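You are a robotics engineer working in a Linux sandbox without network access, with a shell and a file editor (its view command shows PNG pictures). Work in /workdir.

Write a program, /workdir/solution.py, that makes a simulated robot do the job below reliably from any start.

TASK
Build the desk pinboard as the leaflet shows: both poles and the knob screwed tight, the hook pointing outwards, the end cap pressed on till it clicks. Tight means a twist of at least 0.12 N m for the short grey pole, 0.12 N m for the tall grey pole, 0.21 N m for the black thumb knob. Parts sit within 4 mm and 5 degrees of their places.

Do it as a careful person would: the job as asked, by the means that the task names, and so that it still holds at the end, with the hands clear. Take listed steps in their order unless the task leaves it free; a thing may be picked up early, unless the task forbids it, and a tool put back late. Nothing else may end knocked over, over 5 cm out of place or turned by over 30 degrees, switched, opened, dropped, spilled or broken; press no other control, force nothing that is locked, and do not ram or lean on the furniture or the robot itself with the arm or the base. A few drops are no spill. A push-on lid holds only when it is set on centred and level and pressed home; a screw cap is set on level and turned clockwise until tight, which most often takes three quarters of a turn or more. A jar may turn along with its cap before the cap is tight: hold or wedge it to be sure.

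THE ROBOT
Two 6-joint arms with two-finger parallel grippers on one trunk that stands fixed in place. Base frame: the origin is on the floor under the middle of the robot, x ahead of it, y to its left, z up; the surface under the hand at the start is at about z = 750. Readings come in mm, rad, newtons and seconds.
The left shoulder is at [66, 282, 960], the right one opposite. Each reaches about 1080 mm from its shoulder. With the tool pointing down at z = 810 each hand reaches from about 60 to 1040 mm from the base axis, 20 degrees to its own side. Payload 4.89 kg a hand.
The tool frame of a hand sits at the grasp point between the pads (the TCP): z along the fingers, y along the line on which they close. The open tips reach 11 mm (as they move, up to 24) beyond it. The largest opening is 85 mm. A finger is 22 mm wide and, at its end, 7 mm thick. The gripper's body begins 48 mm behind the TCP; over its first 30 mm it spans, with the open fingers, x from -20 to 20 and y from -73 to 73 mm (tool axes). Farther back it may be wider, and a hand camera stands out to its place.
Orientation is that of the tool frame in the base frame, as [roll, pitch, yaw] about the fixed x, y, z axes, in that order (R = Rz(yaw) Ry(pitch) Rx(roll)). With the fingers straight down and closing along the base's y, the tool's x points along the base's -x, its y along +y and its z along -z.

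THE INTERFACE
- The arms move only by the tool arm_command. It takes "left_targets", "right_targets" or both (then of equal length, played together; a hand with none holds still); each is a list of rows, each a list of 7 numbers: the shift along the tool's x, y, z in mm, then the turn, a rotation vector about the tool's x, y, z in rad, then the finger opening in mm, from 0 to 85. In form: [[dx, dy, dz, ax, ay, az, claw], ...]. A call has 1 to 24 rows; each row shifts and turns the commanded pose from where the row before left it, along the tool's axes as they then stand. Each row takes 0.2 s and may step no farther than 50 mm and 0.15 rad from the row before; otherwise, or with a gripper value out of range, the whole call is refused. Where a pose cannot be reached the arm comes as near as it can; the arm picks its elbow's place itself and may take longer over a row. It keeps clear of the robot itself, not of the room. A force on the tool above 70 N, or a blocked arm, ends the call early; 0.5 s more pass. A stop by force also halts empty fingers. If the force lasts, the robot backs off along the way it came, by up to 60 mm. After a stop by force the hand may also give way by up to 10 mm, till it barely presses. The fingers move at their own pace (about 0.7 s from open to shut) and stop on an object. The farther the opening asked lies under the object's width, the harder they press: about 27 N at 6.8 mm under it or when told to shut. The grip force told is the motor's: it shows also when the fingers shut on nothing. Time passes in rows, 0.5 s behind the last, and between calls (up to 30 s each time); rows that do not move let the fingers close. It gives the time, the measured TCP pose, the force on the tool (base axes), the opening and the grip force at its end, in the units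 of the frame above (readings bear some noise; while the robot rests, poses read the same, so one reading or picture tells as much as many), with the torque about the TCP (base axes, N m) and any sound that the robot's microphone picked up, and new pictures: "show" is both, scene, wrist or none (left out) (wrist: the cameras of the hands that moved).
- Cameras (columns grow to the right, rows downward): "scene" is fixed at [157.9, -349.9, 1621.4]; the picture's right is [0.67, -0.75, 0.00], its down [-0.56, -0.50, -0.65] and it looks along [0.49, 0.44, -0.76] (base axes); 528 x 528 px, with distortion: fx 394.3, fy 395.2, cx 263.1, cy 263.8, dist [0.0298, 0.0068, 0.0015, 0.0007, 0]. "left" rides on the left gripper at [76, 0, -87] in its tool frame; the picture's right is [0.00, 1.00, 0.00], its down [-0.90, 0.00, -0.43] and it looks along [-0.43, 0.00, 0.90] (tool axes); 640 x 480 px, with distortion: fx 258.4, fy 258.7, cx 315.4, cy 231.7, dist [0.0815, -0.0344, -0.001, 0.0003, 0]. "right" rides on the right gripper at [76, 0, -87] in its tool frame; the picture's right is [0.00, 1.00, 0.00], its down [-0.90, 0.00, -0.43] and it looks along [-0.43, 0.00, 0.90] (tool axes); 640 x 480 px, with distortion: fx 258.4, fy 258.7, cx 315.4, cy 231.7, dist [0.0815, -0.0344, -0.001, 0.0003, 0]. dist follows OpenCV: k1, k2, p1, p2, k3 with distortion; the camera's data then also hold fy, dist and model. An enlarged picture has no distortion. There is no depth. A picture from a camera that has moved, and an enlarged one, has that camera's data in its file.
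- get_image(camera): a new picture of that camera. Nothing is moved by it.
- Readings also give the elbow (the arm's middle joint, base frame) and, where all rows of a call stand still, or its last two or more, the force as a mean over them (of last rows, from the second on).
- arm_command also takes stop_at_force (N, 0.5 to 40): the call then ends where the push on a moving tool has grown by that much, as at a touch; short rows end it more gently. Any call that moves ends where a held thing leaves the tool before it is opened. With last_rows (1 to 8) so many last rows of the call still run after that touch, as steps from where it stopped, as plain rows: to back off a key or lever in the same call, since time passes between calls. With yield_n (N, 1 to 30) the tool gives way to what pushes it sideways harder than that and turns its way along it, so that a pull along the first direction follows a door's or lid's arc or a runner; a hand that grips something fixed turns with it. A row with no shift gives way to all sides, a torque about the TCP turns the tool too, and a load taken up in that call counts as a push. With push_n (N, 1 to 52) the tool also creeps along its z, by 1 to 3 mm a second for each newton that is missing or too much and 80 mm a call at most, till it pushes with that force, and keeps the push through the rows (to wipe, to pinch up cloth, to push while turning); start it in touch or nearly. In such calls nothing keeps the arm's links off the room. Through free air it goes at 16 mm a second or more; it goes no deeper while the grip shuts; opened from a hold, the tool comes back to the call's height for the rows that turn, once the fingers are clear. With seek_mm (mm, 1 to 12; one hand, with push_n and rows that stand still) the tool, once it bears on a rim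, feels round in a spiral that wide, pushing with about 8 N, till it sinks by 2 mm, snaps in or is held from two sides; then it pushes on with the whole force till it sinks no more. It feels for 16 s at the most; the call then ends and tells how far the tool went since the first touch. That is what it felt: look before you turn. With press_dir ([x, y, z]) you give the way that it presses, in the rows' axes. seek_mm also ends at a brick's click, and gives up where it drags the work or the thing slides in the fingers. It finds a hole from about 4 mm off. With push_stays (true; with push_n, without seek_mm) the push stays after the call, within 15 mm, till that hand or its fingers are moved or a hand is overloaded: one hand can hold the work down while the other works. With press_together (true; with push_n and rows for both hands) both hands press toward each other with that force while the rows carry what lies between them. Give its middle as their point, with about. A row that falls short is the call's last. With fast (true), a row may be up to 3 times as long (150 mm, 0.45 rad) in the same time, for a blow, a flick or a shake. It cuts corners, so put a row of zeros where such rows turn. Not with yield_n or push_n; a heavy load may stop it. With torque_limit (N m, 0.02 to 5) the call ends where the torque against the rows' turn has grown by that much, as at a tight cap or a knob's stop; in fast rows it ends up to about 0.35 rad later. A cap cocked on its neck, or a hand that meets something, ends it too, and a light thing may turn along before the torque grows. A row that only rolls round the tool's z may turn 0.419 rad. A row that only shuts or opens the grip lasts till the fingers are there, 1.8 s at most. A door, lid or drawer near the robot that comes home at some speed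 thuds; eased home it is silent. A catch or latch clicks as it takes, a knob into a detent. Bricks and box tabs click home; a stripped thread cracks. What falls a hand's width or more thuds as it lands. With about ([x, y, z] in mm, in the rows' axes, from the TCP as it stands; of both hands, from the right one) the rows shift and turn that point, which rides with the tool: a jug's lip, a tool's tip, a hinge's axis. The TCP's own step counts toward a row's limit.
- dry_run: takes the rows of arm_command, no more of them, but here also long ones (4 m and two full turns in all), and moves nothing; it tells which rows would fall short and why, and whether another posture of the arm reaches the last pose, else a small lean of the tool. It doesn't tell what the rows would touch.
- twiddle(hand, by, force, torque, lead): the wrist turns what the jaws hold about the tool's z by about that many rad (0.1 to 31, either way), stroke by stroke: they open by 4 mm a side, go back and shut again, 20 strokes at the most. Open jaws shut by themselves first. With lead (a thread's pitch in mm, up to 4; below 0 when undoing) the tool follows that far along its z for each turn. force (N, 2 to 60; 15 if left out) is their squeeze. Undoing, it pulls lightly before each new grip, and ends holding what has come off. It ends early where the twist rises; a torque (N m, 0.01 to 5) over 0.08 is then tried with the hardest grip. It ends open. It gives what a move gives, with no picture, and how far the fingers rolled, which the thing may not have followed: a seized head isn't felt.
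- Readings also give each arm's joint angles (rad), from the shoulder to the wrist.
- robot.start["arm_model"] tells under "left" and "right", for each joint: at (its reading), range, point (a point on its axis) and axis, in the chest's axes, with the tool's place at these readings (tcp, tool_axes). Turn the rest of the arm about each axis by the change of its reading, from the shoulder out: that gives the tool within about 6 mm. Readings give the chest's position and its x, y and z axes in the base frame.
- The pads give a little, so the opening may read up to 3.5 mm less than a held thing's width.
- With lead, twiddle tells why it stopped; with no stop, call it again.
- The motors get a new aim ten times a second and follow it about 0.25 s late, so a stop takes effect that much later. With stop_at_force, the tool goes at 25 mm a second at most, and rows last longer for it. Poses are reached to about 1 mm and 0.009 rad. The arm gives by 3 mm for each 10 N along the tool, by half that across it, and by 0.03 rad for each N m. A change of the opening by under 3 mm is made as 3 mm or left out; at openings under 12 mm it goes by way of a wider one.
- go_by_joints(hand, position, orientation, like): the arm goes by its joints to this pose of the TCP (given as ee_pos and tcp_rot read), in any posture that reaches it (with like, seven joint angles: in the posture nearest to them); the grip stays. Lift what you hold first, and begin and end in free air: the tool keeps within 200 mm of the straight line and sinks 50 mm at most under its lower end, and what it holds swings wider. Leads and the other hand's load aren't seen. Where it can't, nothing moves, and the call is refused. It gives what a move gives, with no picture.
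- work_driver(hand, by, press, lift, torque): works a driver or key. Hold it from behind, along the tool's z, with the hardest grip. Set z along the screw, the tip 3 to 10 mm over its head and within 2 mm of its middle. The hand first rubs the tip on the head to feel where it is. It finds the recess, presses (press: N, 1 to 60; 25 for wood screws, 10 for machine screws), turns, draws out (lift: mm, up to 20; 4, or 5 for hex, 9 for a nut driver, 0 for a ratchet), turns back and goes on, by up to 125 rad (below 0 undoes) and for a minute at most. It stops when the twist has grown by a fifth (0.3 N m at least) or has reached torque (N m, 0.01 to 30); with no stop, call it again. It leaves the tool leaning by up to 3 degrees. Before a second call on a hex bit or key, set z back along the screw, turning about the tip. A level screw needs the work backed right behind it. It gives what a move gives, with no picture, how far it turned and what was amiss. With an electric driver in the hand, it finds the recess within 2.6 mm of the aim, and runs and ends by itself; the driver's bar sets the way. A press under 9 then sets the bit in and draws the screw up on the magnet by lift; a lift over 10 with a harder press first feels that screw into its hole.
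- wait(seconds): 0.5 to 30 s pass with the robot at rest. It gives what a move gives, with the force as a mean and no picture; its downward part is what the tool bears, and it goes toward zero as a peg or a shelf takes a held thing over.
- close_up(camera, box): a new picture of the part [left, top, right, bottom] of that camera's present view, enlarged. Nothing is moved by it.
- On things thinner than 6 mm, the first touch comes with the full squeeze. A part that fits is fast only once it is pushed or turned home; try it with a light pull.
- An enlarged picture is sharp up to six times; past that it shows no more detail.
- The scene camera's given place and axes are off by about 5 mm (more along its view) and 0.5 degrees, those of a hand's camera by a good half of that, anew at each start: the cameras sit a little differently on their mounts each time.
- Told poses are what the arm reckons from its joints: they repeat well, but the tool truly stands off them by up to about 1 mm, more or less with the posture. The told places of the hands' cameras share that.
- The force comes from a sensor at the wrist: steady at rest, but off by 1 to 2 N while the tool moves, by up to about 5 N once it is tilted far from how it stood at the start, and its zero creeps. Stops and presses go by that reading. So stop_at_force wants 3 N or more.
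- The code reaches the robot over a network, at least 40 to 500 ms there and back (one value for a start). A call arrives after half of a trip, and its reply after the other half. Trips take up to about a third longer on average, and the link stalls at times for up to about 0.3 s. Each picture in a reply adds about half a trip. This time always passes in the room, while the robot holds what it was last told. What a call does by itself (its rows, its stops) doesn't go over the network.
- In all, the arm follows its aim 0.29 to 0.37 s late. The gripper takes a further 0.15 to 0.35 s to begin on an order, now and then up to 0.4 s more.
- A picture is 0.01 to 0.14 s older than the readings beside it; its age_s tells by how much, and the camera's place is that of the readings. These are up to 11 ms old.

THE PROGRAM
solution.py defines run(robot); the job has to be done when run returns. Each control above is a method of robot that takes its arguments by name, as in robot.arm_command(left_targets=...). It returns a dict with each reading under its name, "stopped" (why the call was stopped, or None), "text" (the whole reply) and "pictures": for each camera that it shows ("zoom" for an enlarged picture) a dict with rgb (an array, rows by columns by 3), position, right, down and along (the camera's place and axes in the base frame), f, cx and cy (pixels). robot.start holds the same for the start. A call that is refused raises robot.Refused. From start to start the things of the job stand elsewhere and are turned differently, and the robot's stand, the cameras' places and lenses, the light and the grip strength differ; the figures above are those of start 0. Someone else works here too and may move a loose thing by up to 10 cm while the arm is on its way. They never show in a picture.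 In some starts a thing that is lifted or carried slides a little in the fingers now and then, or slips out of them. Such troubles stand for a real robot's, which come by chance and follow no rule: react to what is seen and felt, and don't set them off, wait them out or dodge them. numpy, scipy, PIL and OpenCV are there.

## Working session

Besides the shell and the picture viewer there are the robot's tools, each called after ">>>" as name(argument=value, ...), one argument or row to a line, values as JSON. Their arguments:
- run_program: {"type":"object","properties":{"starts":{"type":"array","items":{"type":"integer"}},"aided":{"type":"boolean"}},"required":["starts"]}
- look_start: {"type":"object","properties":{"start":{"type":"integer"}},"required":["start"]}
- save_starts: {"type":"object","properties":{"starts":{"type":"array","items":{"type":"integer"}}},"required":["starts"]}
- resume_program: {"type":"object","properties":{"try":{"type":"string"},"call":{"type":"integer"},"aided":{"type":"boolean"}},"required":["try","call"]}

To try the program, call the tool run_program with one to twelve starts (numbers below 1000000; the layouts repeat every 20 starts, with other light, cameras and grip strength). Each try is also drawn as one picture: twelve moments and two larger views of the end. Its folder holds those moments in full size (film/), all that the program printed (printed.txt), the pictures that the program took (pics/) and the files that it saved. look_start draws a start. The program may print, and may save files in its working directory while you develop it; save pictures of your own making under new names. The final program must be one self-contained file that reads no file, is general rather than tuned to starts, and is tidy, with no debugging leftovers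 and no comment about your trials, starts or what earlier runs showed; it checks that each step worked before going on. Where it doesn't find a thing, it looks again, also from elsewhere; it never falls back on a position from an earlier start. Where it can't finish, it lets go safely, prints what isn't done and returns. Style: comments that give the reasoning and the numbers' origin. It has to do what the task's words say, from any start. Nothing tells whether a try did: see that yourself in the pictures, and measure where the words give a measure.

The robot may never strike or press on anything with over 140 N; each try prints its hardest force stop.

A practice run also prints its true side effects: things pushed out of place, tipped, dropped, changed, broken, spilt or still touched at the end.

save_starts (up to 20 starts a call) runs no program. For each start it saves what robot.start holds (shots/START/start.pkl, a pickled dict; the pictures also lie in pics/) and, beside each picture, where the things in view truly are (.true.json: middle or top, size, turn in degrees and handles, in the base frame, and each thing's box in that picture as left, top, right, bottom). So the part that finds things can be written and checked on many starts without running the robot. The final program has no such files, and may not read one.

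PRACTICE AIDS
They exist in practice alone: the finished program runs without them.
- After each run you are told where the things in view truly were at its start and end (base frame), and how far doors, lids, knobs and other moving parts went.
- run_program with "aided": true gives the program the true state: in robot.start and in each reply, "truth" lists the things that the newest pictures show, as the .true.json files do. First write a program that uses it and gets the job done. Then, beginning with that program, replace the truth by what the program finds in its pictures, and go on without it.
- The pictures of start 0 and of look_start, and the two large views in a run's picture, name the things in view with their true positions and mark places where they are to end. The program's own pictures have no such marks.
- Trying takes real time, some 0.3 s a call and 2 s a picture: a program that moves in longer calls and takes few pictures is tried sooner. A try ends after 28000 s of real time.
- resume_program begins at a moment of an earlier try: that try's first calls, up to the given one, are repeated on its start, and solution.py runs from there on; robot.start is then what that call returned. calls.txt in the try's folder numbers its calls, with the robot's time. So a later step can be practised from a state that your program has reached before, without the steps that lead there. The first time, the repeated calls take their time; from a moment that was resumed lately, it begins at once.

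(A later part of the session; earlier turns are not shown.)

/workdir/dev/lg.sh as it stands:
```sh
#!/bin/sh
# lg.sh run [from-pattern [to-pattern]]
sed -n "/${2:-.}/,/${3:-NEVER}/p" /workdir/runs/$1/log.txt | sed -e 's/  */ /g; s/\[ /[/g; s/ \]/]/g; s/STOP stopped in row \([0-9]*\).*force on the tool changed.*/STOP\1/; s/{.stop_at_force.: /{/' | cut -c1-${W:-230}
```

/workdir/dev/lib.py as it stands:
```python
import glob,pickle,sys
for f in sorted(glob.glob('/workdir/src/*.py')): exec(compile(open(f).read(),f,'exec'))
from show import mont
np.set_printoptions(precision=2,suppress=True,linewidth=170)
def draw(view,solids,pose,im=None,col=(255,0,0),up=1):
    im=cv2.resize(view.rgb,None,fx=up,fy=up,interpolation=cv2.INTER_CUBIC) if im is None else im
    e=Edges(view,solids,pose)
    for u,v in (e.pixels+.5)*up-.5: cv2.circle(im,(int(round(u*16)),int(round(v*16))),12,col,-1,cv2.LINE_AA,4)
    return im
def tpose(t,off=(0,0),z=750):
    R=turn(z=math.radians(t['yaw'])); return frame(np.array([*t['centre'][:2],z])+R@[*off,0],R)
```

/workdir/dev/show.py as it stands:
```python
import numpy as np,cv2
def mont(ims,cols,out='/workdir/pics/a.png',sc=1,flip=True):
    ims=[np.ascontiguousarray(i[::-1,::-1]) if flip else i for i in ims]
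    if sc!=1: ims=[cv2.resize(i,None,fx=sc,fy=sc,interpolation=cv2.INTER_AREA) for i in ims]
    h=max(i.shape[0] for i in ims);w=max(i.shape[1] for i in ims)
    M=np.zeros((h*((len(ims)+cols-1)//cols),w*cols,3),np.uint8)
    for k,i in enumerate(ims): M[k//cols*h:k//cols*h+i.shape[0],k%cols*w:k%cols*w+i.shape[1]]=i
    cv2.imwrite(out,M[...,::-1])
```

```bash
cd /workdir; W=200 sh dev/lg.sh 032_start7 "===== tall" "===== panel" | head -120
```

```text
===== tall pole t498
 choose tall pole: right w16 grip [0. 0. 182.] lean 0 roll -0.10 at [665. -242. 756.] (0.4s)
 fit v70 tallpole_loose_part sup 0.70 n371 shift [1.7 -0.3 -0.] r[0.2 -0.2 -0.]
 [shut] t511 p[666.3 -242.8 938.7] F[-1.1 -0.2 0.4] T[0.08 -0.15 0.03] w15.9 
 lookouts left [-114. 198. 132.] [-161. -161. 132.] (1.0s)
 fit v71 tallpole_rough_board sup 0.83 n2182 shift [-2.4 2.3 0.7] r[-0.8 0.7 -0.8]
 fit v71 tallpole_exact_board sup 0.87 n1299 shift [-0.1 -0.2 -0.1] r[0. -0. 0.1]
 fit v73 tallpole_rough_board sup 0.66 n1923 shift [-1.3 -0.6 0.5] r[-0. 0. -0.1]
 fit v73 tallpole_exact_board sup 0.80 n1067 shift [0. 0. -0.1] r[0. -0. 0.]
 fit v75 tallpole_sight_part sup 0.77 n447 shift [2.3 0.9 0.4] r[-0.5 -0.6 -0.]
 SIGHT tall pole [-2. -2.4 37.4] r[0.6 0.3 105.1]
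 fit v79 tallpole_rough_board sup 0.68 n1926 shift [-1.3 -0.6 0.6] r[-0. 0.1 -0.]
 fit v79 tallpole_exact_board sup 0.81 n1069 shift [-0. 0. -0.1] r[0. -0. 0.]
 fit v81 tallpole_rough_board sup 0.84 n2173 shift [-2.5 2.3 0.6] r[-0.9 0.7 -0.8]
 fit v81 tallpole_exact_board sup 0.88 n1299 shift [-0.1 -0.2 -0.1] r[0. -0. 0.1]
 fit v83 tallpole_sight_part sup 0.77 n433 shift [-0.3 0.1 -1.1] r[-0.1 -0.1 -0.]
 SIGHT tall pole [-0.8 -0.8 38.9] r[0.1 0.2 105.1]
 w [-0.21 0.11 38.59] F[-0.7 -0.5 -1.2] T[0.04 -0.11 0.02]
 [right n12 {6} miss13.3] t547 p[795.7 -78.8 976.2] F[-6.1 -3.3 0.3] T[-0.02 -0.03 0.] w15.6 rel [1.7 -1.6 26.2] r[-0.2 0.2 105.] STOP7
 fit v87 tallpole_rough_board sup 0.83 n2179 shift [-0. 2.8 0.8] r[-0.8 0.7 -0.2]
 fit v87 tallpole_exact_board sup 0.88 n1297 shift [-0.1 -0.3 -0.1] r[0. -0. 0.]
 fit v89 tallpole_rough_board sup 0.66 n1926 shift [1.2 -0.6 0.4] r[0. -0. 0.5]
 fit v89 tallpole_exact_board sup 0.79 n1080 shift [0. 0. -0.1] r[0. -0. 0.]
 fit v91 tallpole_sight_part sup 0.75 n442 shift [2.9 0.4 1.4] r[0.1 -0.7 0.]
 SIGHT tall pole [-0.2 -0.5 36.9] r[0.7 -0.5 105.1]
 fit v95 tallpole_rough_board sup 0.68 n1929 shift [1.2 -0.6 0.5] r[-0. 0. 0.4]
 fit v95 tallpole_exact_board sup 0.80 n1086 shift [0. 0. -0.1] r[0. 0. 0.]
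 fit v97 tallpole_rough_board sup 0.84 n2177 shift [-0.1 2.9 0.8] r[-0.9 0.7 -0.3]
 fit v97 tallpole_exact_board sup 0.90 n1300 shift [-0.1 -0.2 -0.1] r[0. -0. 0.1]
 fit v99 tallpole_sight_part sup 0.77 n425 shift [-0.1 0.4 -0.9] r[0.1 -0.1 0.]
 SIGHT tall pole [-0.4 -0. 39.2] r[0. -0.1 105.1]
 w [-0.53 -0.02 39.33] F[-1.1 -0.6 -0.4] T[0.06 -0.16 0.01]
 [right n12 {6} miss13.1] t574 p[797.8 -78.4 976.3] F[-5.8 -3.4 0.3] T[0.13 -0.05 0.02] w15.6 rel [2.1 -2.2 26.] r[-0.3 0. 105.1] STOP8
 fit v103 tallpole_rough_board sup 0.83 n2177 shift [1.6 3.3 0.9] r[-0.9 0.7 0.1]
 fit v103 tallpole_exact_board sup 0.88 n1301 shift [-0.1 -0.3 -0.1] r[0. -0. 0.]
 fit v105 tallpole_rough_board sup 0.69 n1931 shift [2.5 -0.5 0.7] r[-0. 0.1 0.8]
 fit v105 tallpole_exact_board sup 0.80 n1096 shift [0. 0.1 -0.2] r[0. 0. 0.]
 fit v107 tallpole_sight_part sup 0.78 n419 shift [2.3 0.3 -1.8] r[-0.2 -0.8 -0.]
 SIGHT tall pole [-0.8 -0.7 40.2] r[0.7 -0.4 105.1]
 fit v111 tallpole_rough_board sup 0.68 n1931 shift [2.5 -0.5 0.8] r[-0. 0.1 0.8]
 fit v111 tallpole_exact_board sup 0.78 n1096 shift [-0. 0. -0.1] r[0. 0. 0.]
 fit v113 tallpole_rough_board sup 0.82 n2176 shift [1.7 2.9 0.6] r[-0.8 0.7 0.1]
 fit v113 tallpole_exact_board sup 0.87 n1303 shift [-0.1 -0.2 -0.1] r[0. -0. 0.1]
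 fit v115 tallpole_sight_part sup 0.76 n419 shift [0.3 -0.2 -1.1] r[-0. -0.1 0.]
 SIGHT tall pole [-0.3 -0.1 39.] r[0.1 0. 105.1]
 w [0.33 0.9 38.54] F[-1.1 -0.6 -0.3] T[0.05 -0.17 0.02]
 [right n12 {6} miss23.9] t600 p[802.2 -76.6 984.3] F[-0.8 -0.4 1.2] T[0.05 -0.16 0.02] w15.6 rel [0. 1. 36.9] r[0.2 -0.1 105.1] STOP4
 fit v119 tallpole_rough_board sup 0.82 n2179 shift [1.7 3.1 0.7] r[-0.8 0.8 0.1]
 fit v119 tallpole_exact_board sup 0.86 n1303 shift [-0.1 -0.4 -0.2] r[0. -0. 0.]
 fit v121 tallpole_rough_board sup 0.66 n1931 shift [2.6 -0.2 0.6] r[-0. 0.1 0.7]
 fit v121 tallpole_exact_board sup 0.75 n1104 shift [-0. 0. -0.1] r[0. 0. 0.]
 fit v123 tallpole_sight_part sup 0.75 n421 shift [0.2 -0.1 -0.8] r[-0. 0. 0.]
 SIGHT tall pole [0.2 0.6 38.4] r[0.1 0. 105.1]
 w [-0.28 -1.03 38.51] F[-0.5 -1. -1.] T[0.09 -0.08 0.02]
 [right n12 {6} miss17.0] t616 p[800. -78.1 976.4] F[-5.6 -5.5 0.3] T[-0.02 -0.04 0.01] w15.6 rel [2. -2.3 29.8] r[-0.1 0.1 105.] STOP6
 fit v127 tallpole_rough_board sup 0.66 n1931 shift [4.7 0.1 0.6] r[-0. 0. 1.2]
 fit v127 tallpole_exact_board sup 0.76 n1106 shift [0. 0.1 -0.2] r[0. 0. 0.]
 fit v129 tallpole_rough_board sup 0.81 n2197 shift [3.8 3.7 1.] r[-0.9 0.7 0.6]
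 fit v129 tallpole_exact_board sup 0.84 n1311 shift [-0.1 -0.3 -0.1] r[0. -0. 0.1]
 fit v131 tallpole_sight_part sup 0.74 n422 shift [2.6 0.1 -0.9] r[0.1 -0.8 0.]
 SIGHT tall pole [-1. -0.7 38.8] r[0.9 -0.6 105.1]
 fit v135 tallpole_rough_board sup 0.81 n2193 shift [3.9 3.3 0.8] r[-0.8 0.7 0.6]
 fit v135 tallpole_exact_board sup 0.84 n1307 shift [-0.1 -0.1 -0.] r[0. -0. 0.1]
 fit v137 tallpole_rough_board sup 0.66 n1937 shift [4.9 0.3 0.5] r[-0. 0. 1.2]
 fit v137 tallpole_exact_board sup 0.75 n1110 shift [0. 0.1 -0.2] r[0. 0. 0.]
 fit v139 tallpole_sight_part sup 0.75 n430 shift [-0.1 0.5 -0.5] r[-0.1 0.1 0.]
 SIGHT tall pole [0.6 -0.9 38.2] r[-0.2 0.3 105.]
 w [0.43 -0.21 37.98] F[-0.8 -0.3 -0.8] T[0.08 -0.05 0.]
 [right n12 {6} miss18.4] t642 p[803.6 -77.6 976.4] F[-6.2 -1.4 0.] T[-0.05 -0.11 0.01] w15.6 rel [2.2 -2.4 31.4] r[-0.5 0.4 105.1] STOP5
 fit v143 tallpole_rough_board sup 0.67 n1937 shift [8. 0.3 0.7] r[-0.1 0.1 1.8]
 fit v143 tallpole_exact_board sup 0.76 n1108 shift [0. 0.1 -0.2] r[0. 0. 0.]
 fit v145 tallpole_rough_board sup 0.81 n2185 shift [7. 3.5 0.5] r[-0.8 0.7 1.2]
 fit v145 tallpole_exact_board sup 0.84 n1303 shift [-0.1 -0.1 -0.] r[0. -0. 0.1]
 fit v147 tallpole_sight_part sup 0.73 n430 shift [3.2 0.8 0.8] r[-0.1 -1. -0.]
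 SIGHT tall pole [0.1 -0.9 37.5] r[0.7 -0.3 105.1]
 fit v151 tallpole_rough_board sup 0.81 n2183 shift [7. 3.5 0.5] r[-0.8 0.7 1.2]
 fit v151 tallpole_exact_board sup 0.84 n1302 shift [-0.1 -0. 0.] r[0. -0. 0.1]
 fit v153 tallpole_rough_board sup 0.67 n1931 shift [7.8 0.1 0.6] r[-0. 0. 1.9]
 fit v153 tallpole_exact_board sup 0.77 n1106 shift [0.1 0.1 -0.2] r[0. 0. 0.]
 fit v155 tallpole_sight_part sup 0.75 n430 shift [-0.1 0. 0.3] r[-0. 0.1 0.]
 SIGHT tall pole [-0.8 -0.2 37.5] r[-0.1 0.2 105.]
 w [-0.82 -0.08 37.56] F[-0.8 -1.6 -0.6] T[0.2 -0.12 0.01]
 [right n11 {6} miss17.6] t667 p[808.1 -77. 976.4] F[-5.6 -3.1 0.] T[-0.07 0.01 0.] w15.9 rel [1.7 -0.4 30.5] r[-0.3 0.2 105.] STOP5
 fit v159 tallpole_rough_board sup 0.66 n1935 shift [10.9 0.3 0.8] r[-0.1 -0. 2.5]
 fit v159 tallpole_exact_board sup 0.78 n1108 shift [0.3 0.2 -0.3] r[0. 0. 0.1]
 fit v161 tallpole_rough_board sup 0.80 n2178 shift [10.3 3.6 0.6] r[-0.7 0.7 1.9]
 fit v161 tallpole_exact_board sup 0.84 n1299 shift [-0.1 0. -0.] r[0. -0. 0.2]
 fit v163 tallpole_sight_part sup 0.75 n420 shift [3.4 0.9 -0.4] r[0.1 -0.6 -0.]
 SIGHT tall pole [-1. -0.6 38.7] r[0.4 -0.3 105.1]
 fit v167 tallpole_rough_board sup 0.59 n2235 shift [9. 3.1 1.3] r[0.4 -0.1 2.8]
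 fit v167 tallpole_exact_board sup 0.84 n1291 shift [1.8 -2.5 -1.8] r[-0. 0. 0.]
 fit v169 tallpole_rough_board sup 0.67 n1947 shift [11. 0.2 0.8] r[-0.1 -0. 2.5]
 fit v169 tallpole_exact_board sup 0.77 n1108 shift [0.4 0.3 -0.3] r[0. 0. 0.1]
 fit v171 tallpole_sight_part sup 0.76 n419 shift [-4.4 1.5 0.4] r[0.4 0.8 0.]
 SIGHT tall pole [-0.2 0.2 37.] r[-1.2 0.3 105.]
 fit v175 tallpole_rough_board sup 0.67 n1949 shift [11. 0.2 0.8] r[-0.1 -0.1 2.5]
 fit v175 tallpole_exact_board sup 0.77 n1110 shift [0.4 0.2 -0.3] r[0. 0. 0.1]
 fit v177 tallpole_rough_board sup 0.61 n2236 shift [8.9 3.4 1.6] r[0.4 0.1 2.6]
 fit v177 tallpole_exact_board sup 0.84 n1295 shift [1.9 -2.6 -1.9] r[-0. 0. 0.1]
 fit v179 tallpole_sight_part sup 0.75 n417 shift [0.6 0.3 0.2] r[0.1 -0.5 0.]
 SIGHT tall pole [-0.2 -1.2 38.] r[0.3 -0.3 105.1]
 w [-0.16 -1.2 38.04] F[-0.8 -0.6 -0.5] T[0.06 -0.13 0.01]
 [right n12 {6} miss17.4] t704 p[807.8 -77.4 976.5] F[4. 1.4 -2.5] T[0.1 -0.15 0.02] w15.6 rel [-1.7 2.4 30.2] r[0.8 -0.6 105.1] STOP6
 fit v183 tallpole_rough_board sup 0.79 n2165 shift [10.6 3.1 0.4] r[-0.9 0.6 1.7]
 fit v183 tallpole_exact_board sup 0.84 n1291 shift [-0.3 0.5 0.3] r[0. -0. 0.2]
 fit v185 tallpole_rough_board sup 0.66 n1946 shift [11. 0.3 0.7] r[-0.1 -0.1 2.5]
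 fit v185 tallpole_exact_board sup 0.76 n1108 shift [0.3 0.2 -0.3] r[0. 0. 0.]
 fit v187 tallpole_sight_part sup 0.73 n419 shift [4.7 -1.4 -0.6] r[-0.1 -1.4 -0.]
 SIGHT tall pole [1.4 -1.5 39.] r[1.4 -1.1 105.1]
 fit v191 tallpole_rough_board sup 0.67 n1947 shift [11. 0.2 0.8] r[-0.1 -0. 2.5]
 fit v191 tallpole_exact_board sup 0.77 n1108 shift [0.2 0.2 -0.2] r[0. 0. 0.]
 fit v193 tallpole_rough_board sup 0.80 n2165 shift [10.8 3.2 0.7] r[-0.8 0.6 1.8]
 fit v193 tallpole_exact_board sup 0.84 n1291 shift [-0.2 0.2 0.1] r[0. -0. 0.2]
 fit v195 tallpole_sight_part sup 0.74 n422 shift [-0.2 -0.3 0.4] r[-0.2 0.2 0.]
 SIGHT tall pole [0.9 -0.1 37.9] r[-0.3 0.6 105.1]
 fit v199 tallpole_rough_board sup 0.81 n2197 shift [10.8 2.4 0.6] r[0.1 0.7 2.4]
 fit v199 tallpole_exact_board sup 0.85 n1301 shift [0. -0. -0.2] r[-0. -0. 0.1]
 fit v201 tallpole_rough_board sup 0.67 n1940 shift [11. 0.1 1.1] r[-0.1 0. 2.5]
 fit v201 tallpole_exact_board sup 0.77 n1108 shift [0.3 0.2 -0.3] r[0. 0. 0.1]
 fit v203 tallpole_sight_part sup 0.75 n421 shift [-1.8 0.3 0.6] r[-0. 0.5 0.]
```

```bash
cd /workdir; python dev/m.py 032_start7 4 0.6 75 76 77 78 83 84 85 86; cat dev/m.py
```

```text
import sys,glob,cv2
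sys.path.insert(0,'/workdir/dev')
from show import mont
run=sys.argv[1]; cols=int(sys.argv[2]); sc=float(sys.argv[3])
fs=[f for p in sys.argv[4:] for f in sorted(glob.glob(f'/workdir/runs/{run}/v{p}*.jpg' if not p.isdigit() else f'/workdir/runs/{run}/v{int(p):03d}*.jpg'))]
ims=[]
for f in fs:
    im=cv2.imread(f)[...,::-1].copy(); cv2.putText(im,f.split('/')[-1][:-4],(5,20),0,0.7,(255,255,0),2); ims.append(im)
mont(ims,cols,sc=sc,flip=False)
```

View /workdir/pics/a.png

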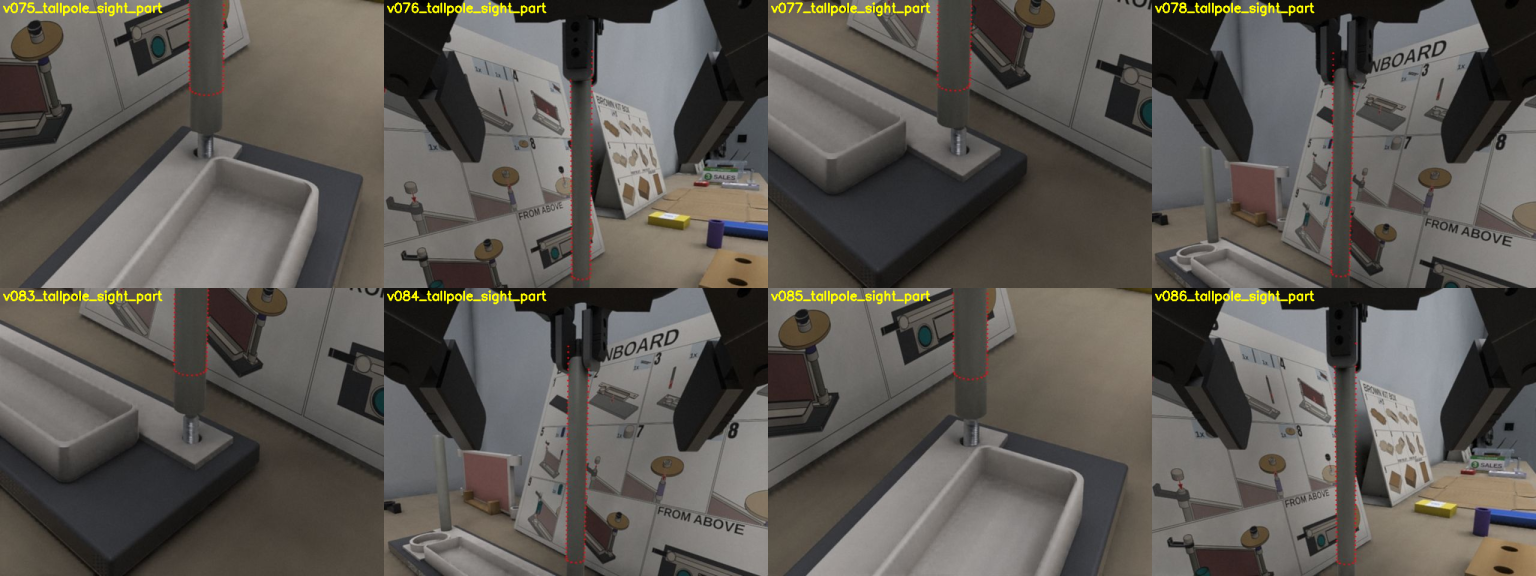

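```bash
cd /workdir; cat src/30_fit.py; sed -n 1,224p src/10_geometry.py | grep -n "def \|^class \|^[A-Z_]* =" 
```

```text
# ======================================================================================
# Pictures, and fitting a thing's edges to them
# ======================================================================================

def camera_pose(picture):
    axes = np.array([picture["right"], picture["down"], picture["along"]]).T
    return frame(picture["position"], Rotation.from_matrix(axes).as_matrix())


class View:
    """An enlarged picture (these have no distortion) and the place of its camera."""

    def __init__(self, picture, hand, mount, screens):
        self.rgb, self.hand = np.asarray(picture["rgb"]), hand
        self.f, self.centre = picture["f"], np.array([picture["cx"], picture["cy"]])
        self.told = camera_pose(picture)
        self.pose = self.told @ mount
        self.screens = screens   # bodies that may be in the way, such as the fingers
        self._slopes = {}

    @property
    def eye(self):
        return self.pose[:3, 3]

    def behind(self, bodies):
        """The same view, with these bodies in the way as well."""
        view = copy(self)
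        view.screens = self.screens + bodies
        return view

    def moved(self, by):
        """The same view, taken to be from a slightly different place."""
        view = copy(self)
        view.pose = by @ self.pose
        return view

    def project(self, points):
        local = (points - self.eye) @ self.pose[:3, :3]
        return self.f * local[..., :2] / np.maximum(local[..., 2:], 1.0) + self.centre

    def shows(self, points, margin=4):
        pixels = self.project(points)
        size = np.array(self.rgb.shape[1::-1])
        inside = ((pixels > margin) & (pixels < size - 1 - margin)).all(-1)
        return inside & ~hidden(points, self.eye, self.screens)

    def scale(self, point):
        """Pixels to the mm at this point."""
        return self.f / max((point - self.eye) @ self.pose[:3, 2], 20.0)

    def edge_strength(self, pixels, normals, blur):
        """The colour step across edges with these normals, along one row of pixels each."""
        if blur not in self._slopes:
            smooth = cv2.GaussianBlur(self.rgb.astype(np.float32), (0, 0), blur)
            gain = 2.5 * math.hypot(blur, 1) / 8   # so that a clean step reads as its height
            self._slopes[blur] = [smooth] + [cv2.Sobel(smooth, -1, *axis, scale=gain)
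                                             for axis in ((1, 0), (0, 1))]
        level, dx, dy = (sample(image, pixels) for image in self._slopes[blur])
        nx, ny = normals[:, 0, None, None], normals[:, 1, None, None]
        across, along = (np.sqrt((slope ** 2).mean(-1))
                         for slope in (dx * nx + dy * ny, dy * nx - dx * ny))
        # As a share of the brightness there, an edge is as strong in the shade as in the light.
        return np.maximum(across - along, 0) / (level.mean((1, 2))[:, None] + 20)


def sample(image, pixels):
    pixels = pixels.astype(np.float32)
    return cv2.remap(image, pixels[..., 0], pixels[..., 1], cv2.INTER_LINEAR,
                     borderMode=cv2.BORDER_REPLICATE)


class Edges:
    """The points on a thing's edges that one view should show, for a guess of its pose."""

    def __init__(self, view, solids, pose, spacing=5):
        self.view = view
        self.scale = view.scale(apply(pose, (solids[0].low + solids[0].high) / 2))
        eye = apply(inverse(pose), view.eye)
        pieces = [piece for solid in solids if solid.edges
                  for piece in solid.outline(eye, max(spacing / self.scale, 0.7))]
        local, ways = (np.vstack(column) for column in zip(*pieces))
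        seen = ~hidden(local, eye, [(np.eye(4), solids)]) & view.shows(apply(pose, local))
        self.local = local[seen]
        self.pixels = view.project(apply(pose, self.local))
        ways = view.project(apply(pose, self.local + 0.1 * ways[seen])) - self.pixels
        self.normals = unit(ways[:, ::-1] * [1, -1] + 1e-12)

    def __len__(self):
        return len(self.local)

    def slopes(self, pose_of, values):
        """How far each point moves across its edge, in pixels, for each of the values."""
        columns = []
        for step in 1e-4 * np.eye(len(values)):
            moved = self.view.project(apply(pose_of(values + step), self.local))
            columns.append(((moved - self.pixels) * self.normals).sum(-1) / 1e-4)
        return np.array(columns).T

    def profile(self, reach, blur):
        """Edge strength along each point's normal, and the offsets that it was read at."""
        offsets = np.arange(-math.ceil(reach) - 1, math.ceil(reach) + 1.1, 0.5)
        pixels = self.pixels[:, None] + offsets[:, None] * self.normals[:, None]
        return self.view.edge_strength(pixels, self.normals, blur), offsets

    def match(self, reach):
        """The offset to the likeliest edge within reach pixels, and a weight for it."""
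        strength, offsets = self.profile(reach, 1.2)
        before, here, after = strength[:, :-2], strength[:, 1:-1], strength[:, 2:]
        peaks = np.where((here >= before) & (here > after), clear_edge(here), 0)
        best = (peaks * np.exp(-(offsets[1:-1] / reach) ** 2)).argmax(1)
        a, b, c, weight = (m[np.arange(len(self)), best] for m in (before, here, after, peaks))
        return offsets[best + 1] + 0.25 * (c - a) / np.maximum(2 * b - a - c, 1e-6), weight


def clear_edge(strength):
    """0 for grain (steps of 1 or 2 %), toward 1 for a clear edge (from about 10 %)."""
    return strength ** 2 / (strength ** 2 + 0.05 ** 2)


Fit = namedtuple("Fit", "pose support count")


def fit(solids, guess, views, spread, about=None):
    """Move a thing from the guess till its edges lie on those in the views.

    spread: how far off the guess may be, in three shifts and three turns along the axes
    of the frame `about` (the room's axes at the thing's origin if left out). The result's
    support is the share of the `count` edge points in view that found an edge.
    """
    about = frame(guess[:3, 3]) if about is None else about
    spread = np.array(spread, float)
    free = np.eye(6)[spread > 0] * spread
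    rest = inverse(about) @ guess

    def pose_of(values):
        return about @ twist(values @ free) @ rest

    def edges_at(values, spacing=5):
        found = (Edges(view, solids, pose_of(values), spacing) for view in views)
        return [edges for edges in found if len(edges) > 3]

    values = np.zeros(len(free))
    for share in (1, 0.25):   # the search is linear, so it is made again round its first result
        values = values + share * coarse_search(
            edges_at(values, 8), lambda step: pose_of(values + share * step), len(free))
    for reach_mm, reach_px in ((1.5, 4), (1.0, 3), (0.6, 2.5), (0.4, 2), (0.4, 2)):
        normal, pull = np.eye(len(free)), -values
        for edges in edges_at(values):
            reach = max(reach_mm * edges.scale, reach_px)
            offset, weight = edges.match(reach)
            slopes = edges.slopes(pose_of, values)
            # Neighbouring points share their errors, so each counts as good to 3 pixels.
            weight = weight / (1 + (2 * offset / reach) ** 2) / 3 ** 2
            normal += slopes.T @ (slopes * weight[:, None])
            pull += slopes.T @ (offset * weight)
        values = values + np.linalg.solve(normal, pull)
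    hits = []
    for edges in edges_at(values):
        tolerance = max(0.5 * edges.scale, 1.5)
        offset, weight = edges.match(tolerance)
        hits.extend(weight * (np.abs(offset) < tolerance))
    return Fit(pose_of(values), float(np.mean(hits)) if hits else 0.0, len(hits))


def coarse_search(all_edges, pose_of, size):
    """Try many poses within the spread, so that no edge locks on to its neighbour."""
    values = np.zeros(size)
    tables = []
    for edges in all_edges:
        slopes = edges.slopes(pose_of, values)
        reach = min(np.abs(slopes).sum(1).max(), 150)
        blur = float(np.clip(round(0.5 * edges.scale), 1.2, 3))
        strength, offsets = edges.profile(reach, blur)
        tables.append((slopes, clear_edge(strength), offsets))
    if not tables:
        return values
    random = np.random.default_rng(0)
    trials = np.vstack([values, random.uniform(-1, 1, (3000, size)), random.normal(0, 0.25, (1000, size))])
    for scatter in (0.2, 0.1, 0.05, 0.025, 0):
        score = 0
        for slopes, clear, offsets in tables:
            index = np.rint((trials @ slopes.T - offsets[0]) * 2).astype(int)
            score = score + clear[np.arange(len(clear)), np.clip(index, 0, len(offsets) - 1)].sum(1)
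        best = trials[np.argsort(-score * (1 - 0.03 * (trials ** 2).mean(1)))[:50]]
        trials = np.vstack([best, (best + random.normal(0, scatter, (25, 50, size))).reshape(-1, size)])
    return best[0]


def calibrate(solids, pose, views, mount):
    """Find how a hand's camera truly sits, from views of one thing at several wrist turns.

    Turning the wrist swings the camera round the tool's true axis, which shows where that
    axis lies in the camera's frame; the thing's known size gives the distance. Returns the
    mount's correction, the thing's pose and the remaining error in pixels.
    """
    # The mount is off by about 3 mm and 0.3 degrees; the arm's reckoning tilts the desk a bit.
    spread = np.array([3, 3, 3, 0.006, 0.006, 0.006, 10, 10, 0.01, 0.002, 0.002, 0.05])
    matches = []
    for view in views:
        own = fit(solids, pose, [view], (8, 8, 3, 0.004, 0.004, 0.03))
        edges = Edges(view, solids, own.pose)
        offset, weight = edges.match(2.5)
        matches.append((view, edges, edges.pixels + offset[:, None] * edges.normals, weight))

    def poses_of(values):
        step = values * spread
        return twist(step[:6]), frame(pose[:3, 3]) @ twist(step[6:]) @ frame(axes=pose[:3, :3])

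    def errors(values):
        correction, thing = poses_of(values)
        result = []
        for view, edges, found, _ in matches:
            view.pose = view.told @ mount @ correction
            result.append(((view.project(apply(thing, edges.local)) - found) * edges.normals).sum(1))
        return np.concatenate(result)

    values, weight = np.zeros(12), np.concatenate([match[3] for match in matches])
    for tolerance in (20, 5, 1, 1, 1):
        error = errors(values)
        slopes = np.array([errors(values + step) - error for step in 1e-4 * np.eye(12)]).T / 1e-4
        weighted = slopes.T * weight / (1 + (error / tolerance) ** 2) / 3 ** 2
        values -= np.linalg.solve(weighted @ slopes + np.eye(12), weighted @ error + values)
    error = np.abs(errors(values))
    correction, thing = poses_of(values)
    return mount @ correction, thing, float(np.median(error[weight > 0.5]))

17:UP = np.array([0.0, 0.0, 1.0])
18:DOWN = np.diag([-1.0, 1.0, -1.0])   # tool: fingers down, camera on the robot's side
19:TABLE = 750.0                       # height of the desk top, from the task
22:def turn(x=0.0, y=0.0, z=0.0):
27:def frame(place=(0, 0, 0), axes=None):
38:def apply(pose, points):
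42:def shifted(pose, by):
46:def raised(pose, by):
50:def twist(step):
55:def rotvec(axes):
59:def heading(pose):
63:def unit(vector):
67:def wrap(angle):
75:class Box:
76:    def __init__(self, xs, ys, zs, colour=None, edges=True):
80:    def distance(self, points):
85:    def blocks(self, points, rays):
91:    def outline(self, eye, step):
102:    def skin(self, step):
109:class Tube:
110:    def __init__(self, radius, zs, colour=None, bore=0.0, at=(0, 0), edges=True):
116:    def at(self):
119:    def distance(self, points):
126:    def blocks(self, points, rays):
140:    def outline(self, eye, step):
156:    def skin(self, step):
163:class Balls:
166:    def __init__(self, centres, radii):
170:    def distance(self, points):
173:    def blocks(self, points, rays):
179:def line_points(start, end, step):
187:def moved(solid, by):
193:def hull(solids):
198:def skin(solids, step):
202:def gaps(points, radii, bodies, within):
213:def hidden(points, eye, bodies):
```

```bash
cd /workdir; grep -h "sight_part" runs/03[012]_start*/log.txt | sed -e 's/\[ */[/g; s/  */ /g' | awk '{gsub(/\[|\]/,"",$0); z=$10; if (z<-3.5||z>3.5) print $3,$5,$8,$9,$10,$11,$12,$13}' | head -60; cat dev/ld.py
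```

```text
ledge_sight_part 0.62 0.5 -0.4 4.9 r-0.1 0.1 0.
shelf_sight_part 0.78 2. -0.6 3.8 r-0. -0. 0.
tallpole_sight_part 0.76 -10.9 -2.5 -4.8 r-0.2 0.1 0.
tallpole_sight_part 0.68 -0.3 -0.9 -9.4 r0.6 6.9 -0.
tallpole_sight_part 0.75 6.8 -0.1 13.1 r0.1 7.9 -0.
tallpole_sight_part 0.84 8. 0.4 9.4 r0.1 0.2 -0.
panel_sight_part 0.87 -5.8 0.8 4.5 r-0.2 3.5 -0.3
from lib import *
def unser(L):
    out=[]
    for n,d in L:
        o=object.__new__(globals()[n]); o.__dict__.update(d); out.append(o)
    return out
def load(run,n):
    f=glob.glob(f'/workdir/runs/{run}/f{n:03d}_*.pkl')[0]; d=pickle.load(open(f,'rb'))
    vs=[]
    for v in d['views']:
        o=object.__new__(View); o.rgb=cv2.imdecode(v['png'],-1); o.f=v['f']; o.centre=v['centre']; o.told=v['told']; o.pose=v['pose']; o.screens=[(p,unser(s)) for p,s in v['screens']]; o._slopes={}
        vs.append(o)
    d['views']=vs; d['solids']=unser(d['solids']); d['fit']=Fit(*d['fit']); return d
def ps(P): return f"{P[:3,3]} r{np.degrees(rotvec(P[:3,:3]))}"
```

```bash
cd /workdir; W=210 sh dev/lg.sh 032_start7 "fit v203" "===== panel" | grep -v "_board" | head -70
```

```text
 fit v203 tallpole_sight_part sup 0.75 n421 shift [-1.8 0.3 0.6] r[-0. 0.5 0.]
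 SIGHT tall pole [0.4 0.6 37.5] r[-0.6 0.6 105.1]
 fit v211 tallpole_sight_part sup 0.76 n421 shift [-1.6 0.6 0.3] r[0.1 0.5 -0.]
 SIGHT tall pole [1.4 0.4 37.5] r[-1. 0.3 105.]
 w [0.67 0.98 37.5] F[-0.9 -0.4 -1.3] T[0.03 -0.14 0.]
 [right n11 {6} miss16.6] t750 p[811.1 -76.5 976.2] F[-5.4 -2.7 -0.1] T[0.02 0.01 0.01] w15.9 rel [1.6 -0.9 29.7] r[-1.3 0.5 105.] STOP5
PRINT Setback: the tall pole does not find its way over the rim
 w [1. 1.46 38.3] F[-1.4 -0.3 -1.2] T[0.02 -0.2 0.]
SURVEY v215 22s missing: ['tall pole', 'spacer', 'leaflet', 'wiper', 'cards'] 
===== tall pole t803
 lookouts left [0. 298. 170.] [-220. -59. 132.] (1.1s)
 fit v223 tallpole_sight_part sup 0.76 n402 shift [-10.9 -2.5 -4.8] r[-0.2 0.1 0.]
 SIGHT tall pole [-1.7 11.6 42.] r[0.3 0.4 104.9]
 fit v231 tallpole_sight_part sup 0.80 n426 shift [0.4 -0.4 0.3] r[0.1 -2.8 -0.]
 SIGHT tall pole [-3.4 8.4 37.6] r[3. -1.7 105.]
 fit v239 tallpole_sight_part sup 0.81 n434 shift [0.8 -0.1 1.4] r[-0.1 -3.1 0.]
 SIGHT tall pole [-3.2 8.1 36.7] r[3.2 -2. 105.]
 fit v247 tallpole_sight_part sup 0.79 n433 shift [0.7 0. 1.2] r[-0. -2.9 0.]
 SIGHT tall pole [-4.2 8.1 37.1] r[3.2 -1.8 105.1]
 w [1. -0.2 36.45] F[-0.2 -0.7 -0.7] T[0.09 -0.1 -0.02]
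 [right n11 {6} miss12.5] t862 p[806. -80.3 970.8] F[-0.2 -1.2 0.6] T[0.09 -0.12 -0.02] w15.6 rel [1.2 -0.4 25.4] r[2.7 -2. 105.] STOP8
 fit v255 tallpole_sight_part sup 0.79 n432 shift [1.3 0.1 0.9] r[-0. -3.7 -0.]
 SIGHT tall pole [-1.7 9. 37.2] r[6.1 -4.3 105.]
 [right n4 {} miss8.5] t874 p[808.2 -78.7 983.8] F[-1.4 -0.9 0.] T[0.09 -0.16 0.] w15.6 rel [-2.1 7.4 38.1] r[4.9 -3.5 105.] ['right hand out of reach, approached as far as the arm can: row 2 (row 2: the arm is
 fit v263 tallpole_sight_part sup 0.79 n436 shift [-0.2 -0.1 1.2] r[-0. 0. 0.]
 SIGHT tall pole [-2. 7.1 36.9] r[4.9 -3.4 105.]
 [right n3 {} miss8.8] t885 p[808.5 -78.7 982.5] F[-0.3 -0.6 -1.3] T[0.07 -0.13 0.] w15.6 rel [-1.5 5.5 35.5] r[4.3 -3. 105.] ['right hand out of reach, approached as far as the arm can: row 1 (row 1: joint 3 a
 [left n17 {} miss13.3] t891 p[706.1 -93.5 923.1] F[0.3 -1.7 0.] T[0.11 0.08 0.21] w84.9 ['left hand out of reach, approached as far as the arm can: row 16 (row 16: the arm would meet the other arm; sh']
PRINT Setback: the left arm did not get there: it fell short
 [left n4 {20} miss13.1] t894 p[706.1 -93.4 925.] F[0.1 -1.6 -0.3] T[0.11 0.02 0.2] w84.9 ['left hand out of reach, approached as far as the arm can: row 1 (row 1: the arm would meet the other arm; shor']
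 w [-1.27 5.41 36.04] F[-0.8 -0.8 -0.8] T[0.07 -0.14 -0.01]
SURVEY v269 21s missing: ['tall pole', 'spacer', 'leaflet', 'wiper', 'cards'] 
===== tall pole t943
 lookouts left [0. 298. 170.] [-220. 59. 132.] (1.1s)
 fit v277 tallpole_sight_part sup 0.68 n455 shift [-0.3 -0.9 -9.4] r[0.6 6.9 -0.]
 SIGHT tall pole [-11.2 -13.6 49.1] r[-3. 6.3 45.2]
 [right n3 {} miss10.1] t967 p[813.5 -80.3 985.8] F[0.8 -1.8 17.3] T[-0.03 -0.11 -0.01] w15.6 rel [0.9 1.9 48.] r[0.4 -0.2 45.3] 
 fit v285 tallpole_sight_part sup 0.72 n396 shift [-2.5 0.9 -3.4] r[1. 7.4 -0.]
 SIGHT tall pole [-10.9 -13. 52.9] r[-3.5 6.5 45.3]
 fit v293 tallpole_sight_part sup 0.73 n423 shift [-1.6 -0.3 -1.] r[0. 7. 0.]
 SIGHT tall pole [-12.3 -13.7 43.1] r[-2.8 6.5 44.8]
 fit v301 tallpole_sight_part sup 0.81 n409 shift [-5.4 0.7 -2.4] r[0.1 8.1 -0.]
 SIGHT tall pole [-12.3 -13. 42.3] r[-3.5 7.5 44.8]
 [right n5 {} miss4.4] t999 p[823.4 -88.4 966.8] F[0.7 -3.1 14.] T[-0.08 0.02 0.06] w15.9 rel [-0.4 -0.7 38.] r[-3.6 7.8 44.8] 
 w [-0.17 -0.45 37.98] F[0.9 -3.2 14.4] T[-0.04 0.03 0.05]
 [right n11 {6} miss24.8] t1002 p[824.5 -88.8 966.6] F[-0.6 -1. 2.] T[0.03 -0.13 0.02] w15.9 rel [0.7 1.4 37.7] r[-3.3 7.5 44.8] STOP4
 fit v309 tallpole_sight_part sup 0.78 n400 shift [-2.3 -0. -1.3] r[-0.1 7. 0.]
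 SIGHT tall pole [-11.7 -10.4 42.6] r[-5.9 14.2 44.7]
 [right n7 {} miss4.1] t1015 p[803.8 -73.3 969.9] F[0.2 -1.2 6.7] T[0.18 0.16 0.05] w15.9 rel [-1.1 -0.4 42.] r[-0.1 0.3 45.1] 
 fit v317 tallpole_sight_part sup 0.81 n398 shift [-2.8 -0. 0.4] r[-0.4 6.7 0.]
 SIGHT tall pole [-13.1 -10.9 43.] r[-2.4 6.8 45.2]
 [right n3 {} miss3.7] t1026 p[801.6 -72.1 968.7] F[1.9 -2.3 11.7] T[0.25 -0.06 0.09] w15.6 rel [0. 1.4 41.8] r[0.5 -0.2 44.7] 
 fit v325 tallpole_sight_part sup 0.80 n400 shift [-3.1 -0.5 -0.4] r[-0.5 7.4 0.]
 SIGHT tall pole [-13.4 -10.8 43.6] r[-2. 7. 44.9]
 [right n3 {} miss3.8] t1044 p[800.6 -70.6 966.7] F[1.7 -2.5 19.6] T[0.28 -0.12 0.12] w15.6 rel [0.4 2.4 41.9] r[0.6 -0.3 44.7] 
PRINT Setback: the left arm did not get there: no way is clear
 [left n4 {20} miss12.2] t1052 p[701.3 -45.3 938.4] F[-1.2 -2.2 0.] T[0.14 -0.05 0.29] w84.9 ['left hand out of reach, approached as far as the arm can: row 2 (row 2: the arm would meet the other arm; shor']
 w [0.42 2.36 41.76] F[1.7 -2.4 19.6] T[0.29 -0.14 0.13]
 [right n4 {20} miss11.2] t1054 p[800.3 -70.9 970.4] F[0.5 -0.9 0.3] T[0.2 0.11 0.05] w15.6 rel [0.9 0. 45.4] r[-0.1 -0.1 44.8] 
PRINT Setback: the left arm did not get there: no way is clear
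 [left n4 {20} miss15.0] t1059 p[701.9 -45.1 953.] F[-0.8 -2.5 0.5] T[0.18 0.05 0.32] w84.9 ['left hand out of reach, approached as far as the arm can: row 1 (row 1: the arm would meet the other arm; shor']
 w [0.98 0.11 45.15] F[0.5 -1.2 0.3] T[0.23 0.12 0.08]
SURVEY v331 21s missing: ['tall pole', 'spacer', 'leaflet', 'wiper', 'cards'] 
===== tall pole t1118
 lookouts left [-381. 102. 223.] [-0. 298. 170.] (0.7s)
 fit v339 tallpole_sight_part sup 0.75 n556 shift [6.8 -0.1 13.1] r[0.1 7.9 -0.]
 SIGHT tall pole [4.9 -20.3 22.6] r[-7.3 5.5 104.8]
 fit v347 tallpole_sight_part sup 0.75 n517 shift [1. 0.2 0.8] r[-0.2 -0.1 -0.]
 SIGHT tall pole [-0.3 0.2 37.4] r[-0.1 0. 105.]
 w [-0.28 0.09 37.16] F[-0.5 1.5 0.7] T[-0.21 0.13 -0.1]
```

```bash
cd /workdir; W=260 sh dev/lg.sh 032_start7 "===== hook" "FINISH" | grep -v "_board" | head -60
```

```text
===== hook t1708
 choose hook: left w27 grip [-3. -1. 29.] lean 20 roll -1.86 at [751. 474. 750.] (3.9s)
 fit v439 hook_loose_part sup 0.72 n357 shift [0.7 -0.1 0.5] r[0. 0. 1.4]
 [shut] t1732 p[754.2 471.6 779.3] F[1.3 1.4 1.4] T[-0.24 0.16 0.09] w24.9 
 [left n25 {} miss251.2] t1736 p[757.8 418.1 859.2] F[0.6 1.4 1.2] T[-0.25 0.11 0.01] w0.0 rel [-229.7 5. -57.6] r[-12.3 7.4 145.9] STOP stopped in row 5 (left hand): the held thing left the tool; the commanded pose is now the measured one 
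PRINT Setback: the hook has slipped out of its grip
 w [-229.6 4.98 -57.71] F[0.5 1.1 1.3] T[-0.2 0.09 0.01]
SURVEY v440 43s missing: ['hook'] 
SURVEY v449 78s missing: ['hook'] 
SURVEY v467 75s missing: [] hook [691.4 494.6 750.] r[0. 0. 51.9]
===== hook t1934
 choose hook: left w73.2 grip [-23. -1. 21.] lean 30 roll -2.39 at [691. 495. 750.] (3.4s)
 fit v483 hook_loose_part sup 0.37 n485 shift [-3.8 -2.6 -0.1] r[0. 0. 4.6]
PRINT Setback: the hook is no longer where it was
SURVEY v484 45s missing: ['hook'] 
SURVEY v493 83s missing: [] hook [690.4 492.2 752.6] r[5.2 10.7 55.6]
===== hook t2124
 choose hook: left w73.2 grip [-23. -2. 21.] lean 40 roll 0.58 at [690. 492. 753.] (1.9s)
 fit v511 hook_loose_part sup 0.46 n518 shift [0.5 -0.6 -0.7] r[-0. 0. 1.]
PRINT Setback: the hook is no longer where it was
SURVEY v512 42s missing: ['hook'] 
SURVEY v521 74s missing: [] hook [689.8 492.9 752.6] r[5.1 10.8 56.6]
===== hook t2300
 choose hook: left w73.2 grip [-23. -2. 21.] lean 40 roll 0.57 at [690. 493. 753.] (2.0s)
 fit v539 hook_loose_part sup 0.48 n518 shift [2.4 0.5 0.8] r[0. -0. 0.]
PRINT Setback: the hook is no longer where it was
SURVEY v540 41s missing: ['hook'] 
SURVEY v549 74s missing: [] hook [689.7 492.7 752.6] r[5.1 10.8 57.]
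===== hook t2476
 choose hook: left w73.2 grip [-23. -2. 21.] lean 40 roll 0.57 at [690. 493. 753.] (2.4s)
 fit v567 hook_loose_part sup 0.42 n508 shift [-0.2 -3. -0.6] r[0. -0. -0.4]
PRINT Setback: the hook is no longer where it was
SURVEY v568 45s missing: ['hook'] 
SURVEY v577 81s missing: [] hook [689.5 493. 752.6] r[5.1 10.8 56.9]
===== hook t2652
 choose hook: left w73.2 grip [-23. -2. 21.] lean 40 roll 0.57 at [690. 493. 753.] (2.6s)
 fit v595 hook_loose_part sup 0.40 n516 shift [-0.5 -4.6 -0.4] r[-0. -0. -0.4]
PRINT Setback: the hook is no longer where it was
PRINT Giving up, as it failed six times. Not done: hook, end cap, shelf, knob, cup
FINISH t2662 cpu1097
```

```bash
cd /workdir; python dev/m.py 032_start7 2 1.0 439 483 511 595
```

```text
(no output)
```

View /workdir/pics/a.png

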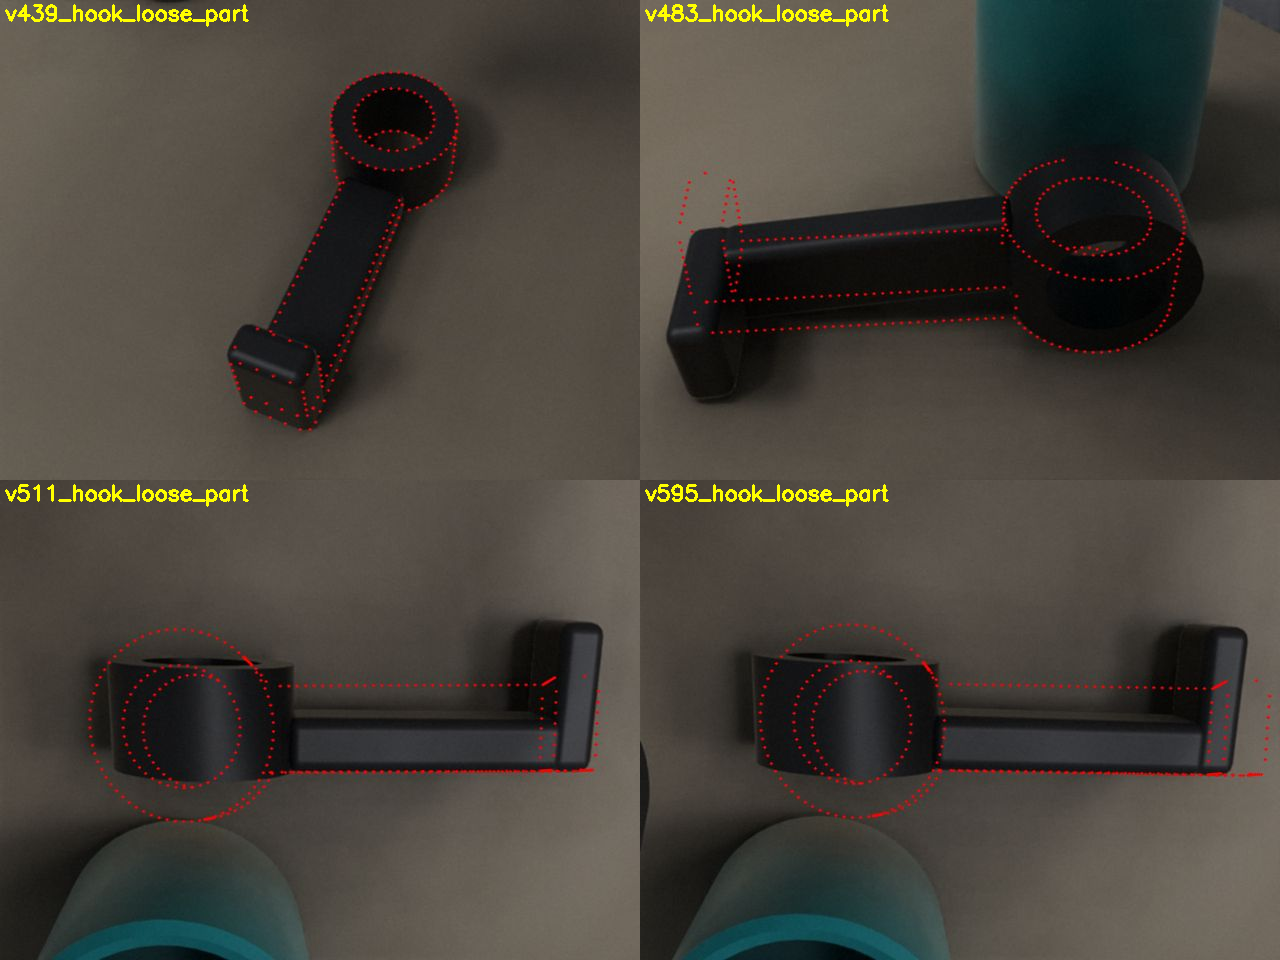

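```bash
cd /workdir; for f in runs/*/log.txt; do grep -H -B3 "left the tool" $f | grep -E "shut|left the tool" | sed -e 's/  */ /g; s/\[ /[/g; s/runs\///; s/\/log.txt//' | sed -e 's/F\[.*T\[[^]]*\]//' | cut -c1-170; done | head -70; grep -h "PRINT Setback" runs/03[0-2]*/log.txt | sort | uniq -c | sort -rn; ls runs | wc -l
```

```text
010_start8- [shut] t239 p[549.6 -266.1 938.2]  w16.1 
010_start8: [right n21 {}] t246 p[513.7 163.9 1004.5]  w0.0 rel [-1.05 80.55 52.21] r[0.09 0.14 -59.95] STOP stopped in row 20 (right hand): the held thing left the tool;
010_start8:SETBACK the right arm stopped on its way: stopped in row 20 (right hand): the held thing left the tool; the commanded pose is now the measured one
013_start0- [shut] t90 p[655.1 -264.8 895.4]  w15.6 
013_start0: [right n16 {} miss185.0] t94 p[668.1 -145.1 950.1]  w0.0 rel [254.9 -23.07 42.56] r[-0.21 -0.55 77.94] STOP stopped in row 7 (right hand): the held thing left
013_start0:SETBACK the right arm stopped on its way: stopped in row 7 (right hand): the held thing left the tool; the commanded pose is now the measured one
014_start4- [shut] t122 p[787.1 -103.6 897.5]  w15.6 
014_start4: [left n6 {} miss4.7] t123 p[786.9 -103.5 947.5]  w0.0 rel [382.11 -14.54 38.08] r[-0.12 0.09 56.84] STOP stopped in row 5 (left hand): the held thing left the
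019_start0- [shut] t279 p[661. -328.5 938.3]  w16.0 
019_start0: [right n6 {} miss4.9] t280 p[660.4 -328.7 988.3]  w5.5 rel [168.61 -34.31 37.95] r[-0.08 -0.06 79. ] STOP stopped in row 5 (right hand): the held thing left t
022_start9: [left n3 {} miss0.2] t58 p[795.8 196.9 883.4]  w31.7 STOP stopped in row 3 (left hand): the held thing left the tool; the commanded p 
031_start0: [left n3 {} miss0.9] t973 p[688.9 7.1 922.4]  w12.1 STOP stopped in row 3 (left hand): the held thing left the tool; the commanded pose is now the measured on
031_start8- [shut] t930 p[499.5 495.9 767.9]  w73.5 
031_start8: [left n39 {} miss605.1] t936 p[497.1 479.9 956.2]  w30.8 rel [566.4 13.4 50.3] r[-0.3 0.2 -128.9] STOP stopped in row 7 (left hand): the held thing left the t
032_start4- [shut] t1426 p[667.2 553.3 770.6]  w73.6 
032_start4: [left n20 {} miss130.0] t1432 p[728.6 418.7 957.4]  w4.0 rel [-127. -30.6 49.6] r[-2.2 -1.1 44. ] STOP stopped in row 13 (left hand): the held thing left the 
032_start4- [shut] t1883 p[670.4 422.5 784.2]  w29.6 
032_start4: [left n6 {} miss0.2] t1885 p[670.4 422.5 839.3]  w0.0 rel [-420.5 -102.5 -127.2] r[0. -0. 105.3] STOP stopped in row 6 (left hand): the held thing left the to
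032_start4- [shut] t1977 p[670.1 422.4 784.2]  w27.6 
032_start4: [left n30 {} miss404.9] t1982 p[678.4 394. 1053.9]  w0.0 rel [-391.5 -96. 87.4] r[0.4 -0.1 103.3] STOP stopped in row 11 (left hand): the held thing left the 
032_start7- [shut] t1732 p[754.2 471.6 779.3]  w24.9 
032_start7: [left n25 {} miss251.2] t1736 p[757.8 418.1 859.2]  w0.0 rel [-229.7 5. -57.6] r[-12.3 7.4 145.9] STOP stopped in row 5 (left hand): the held thing left the t
      6 PRINT Setback: the hook is no longer where it was
      5 PRINT Setback: not found: knob
      3 PRINT Setback: the hook has slipped out of its grip
      2 PRINT Setback: the shelf has slipped out of its grip
      2 PRINT Setback: the left arm did not get there: no way is clear
      2 PRINT Setback: no grip on the end cap is in reach and clear of the room
      1 PRINT Setback: the tall pole does not find its way over the rim
      1 PRINT Setback: the short pole does not find its way over the rim
      1 PRINT Setback: the shelf is not seen where it should be
      1 PRINT Setback: the shelf is no longer where it was
      1 PRINT Setback: the left arm did not get there: it fell short
      1 PRINT Setback: the ledge is no longer where it was
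      1 PRINT Setback: the knob does not sit at its place
      1 PRINT Setback: the base is not where it was
      1 PRINT Setback: no hand gets down on the short pole
84
```

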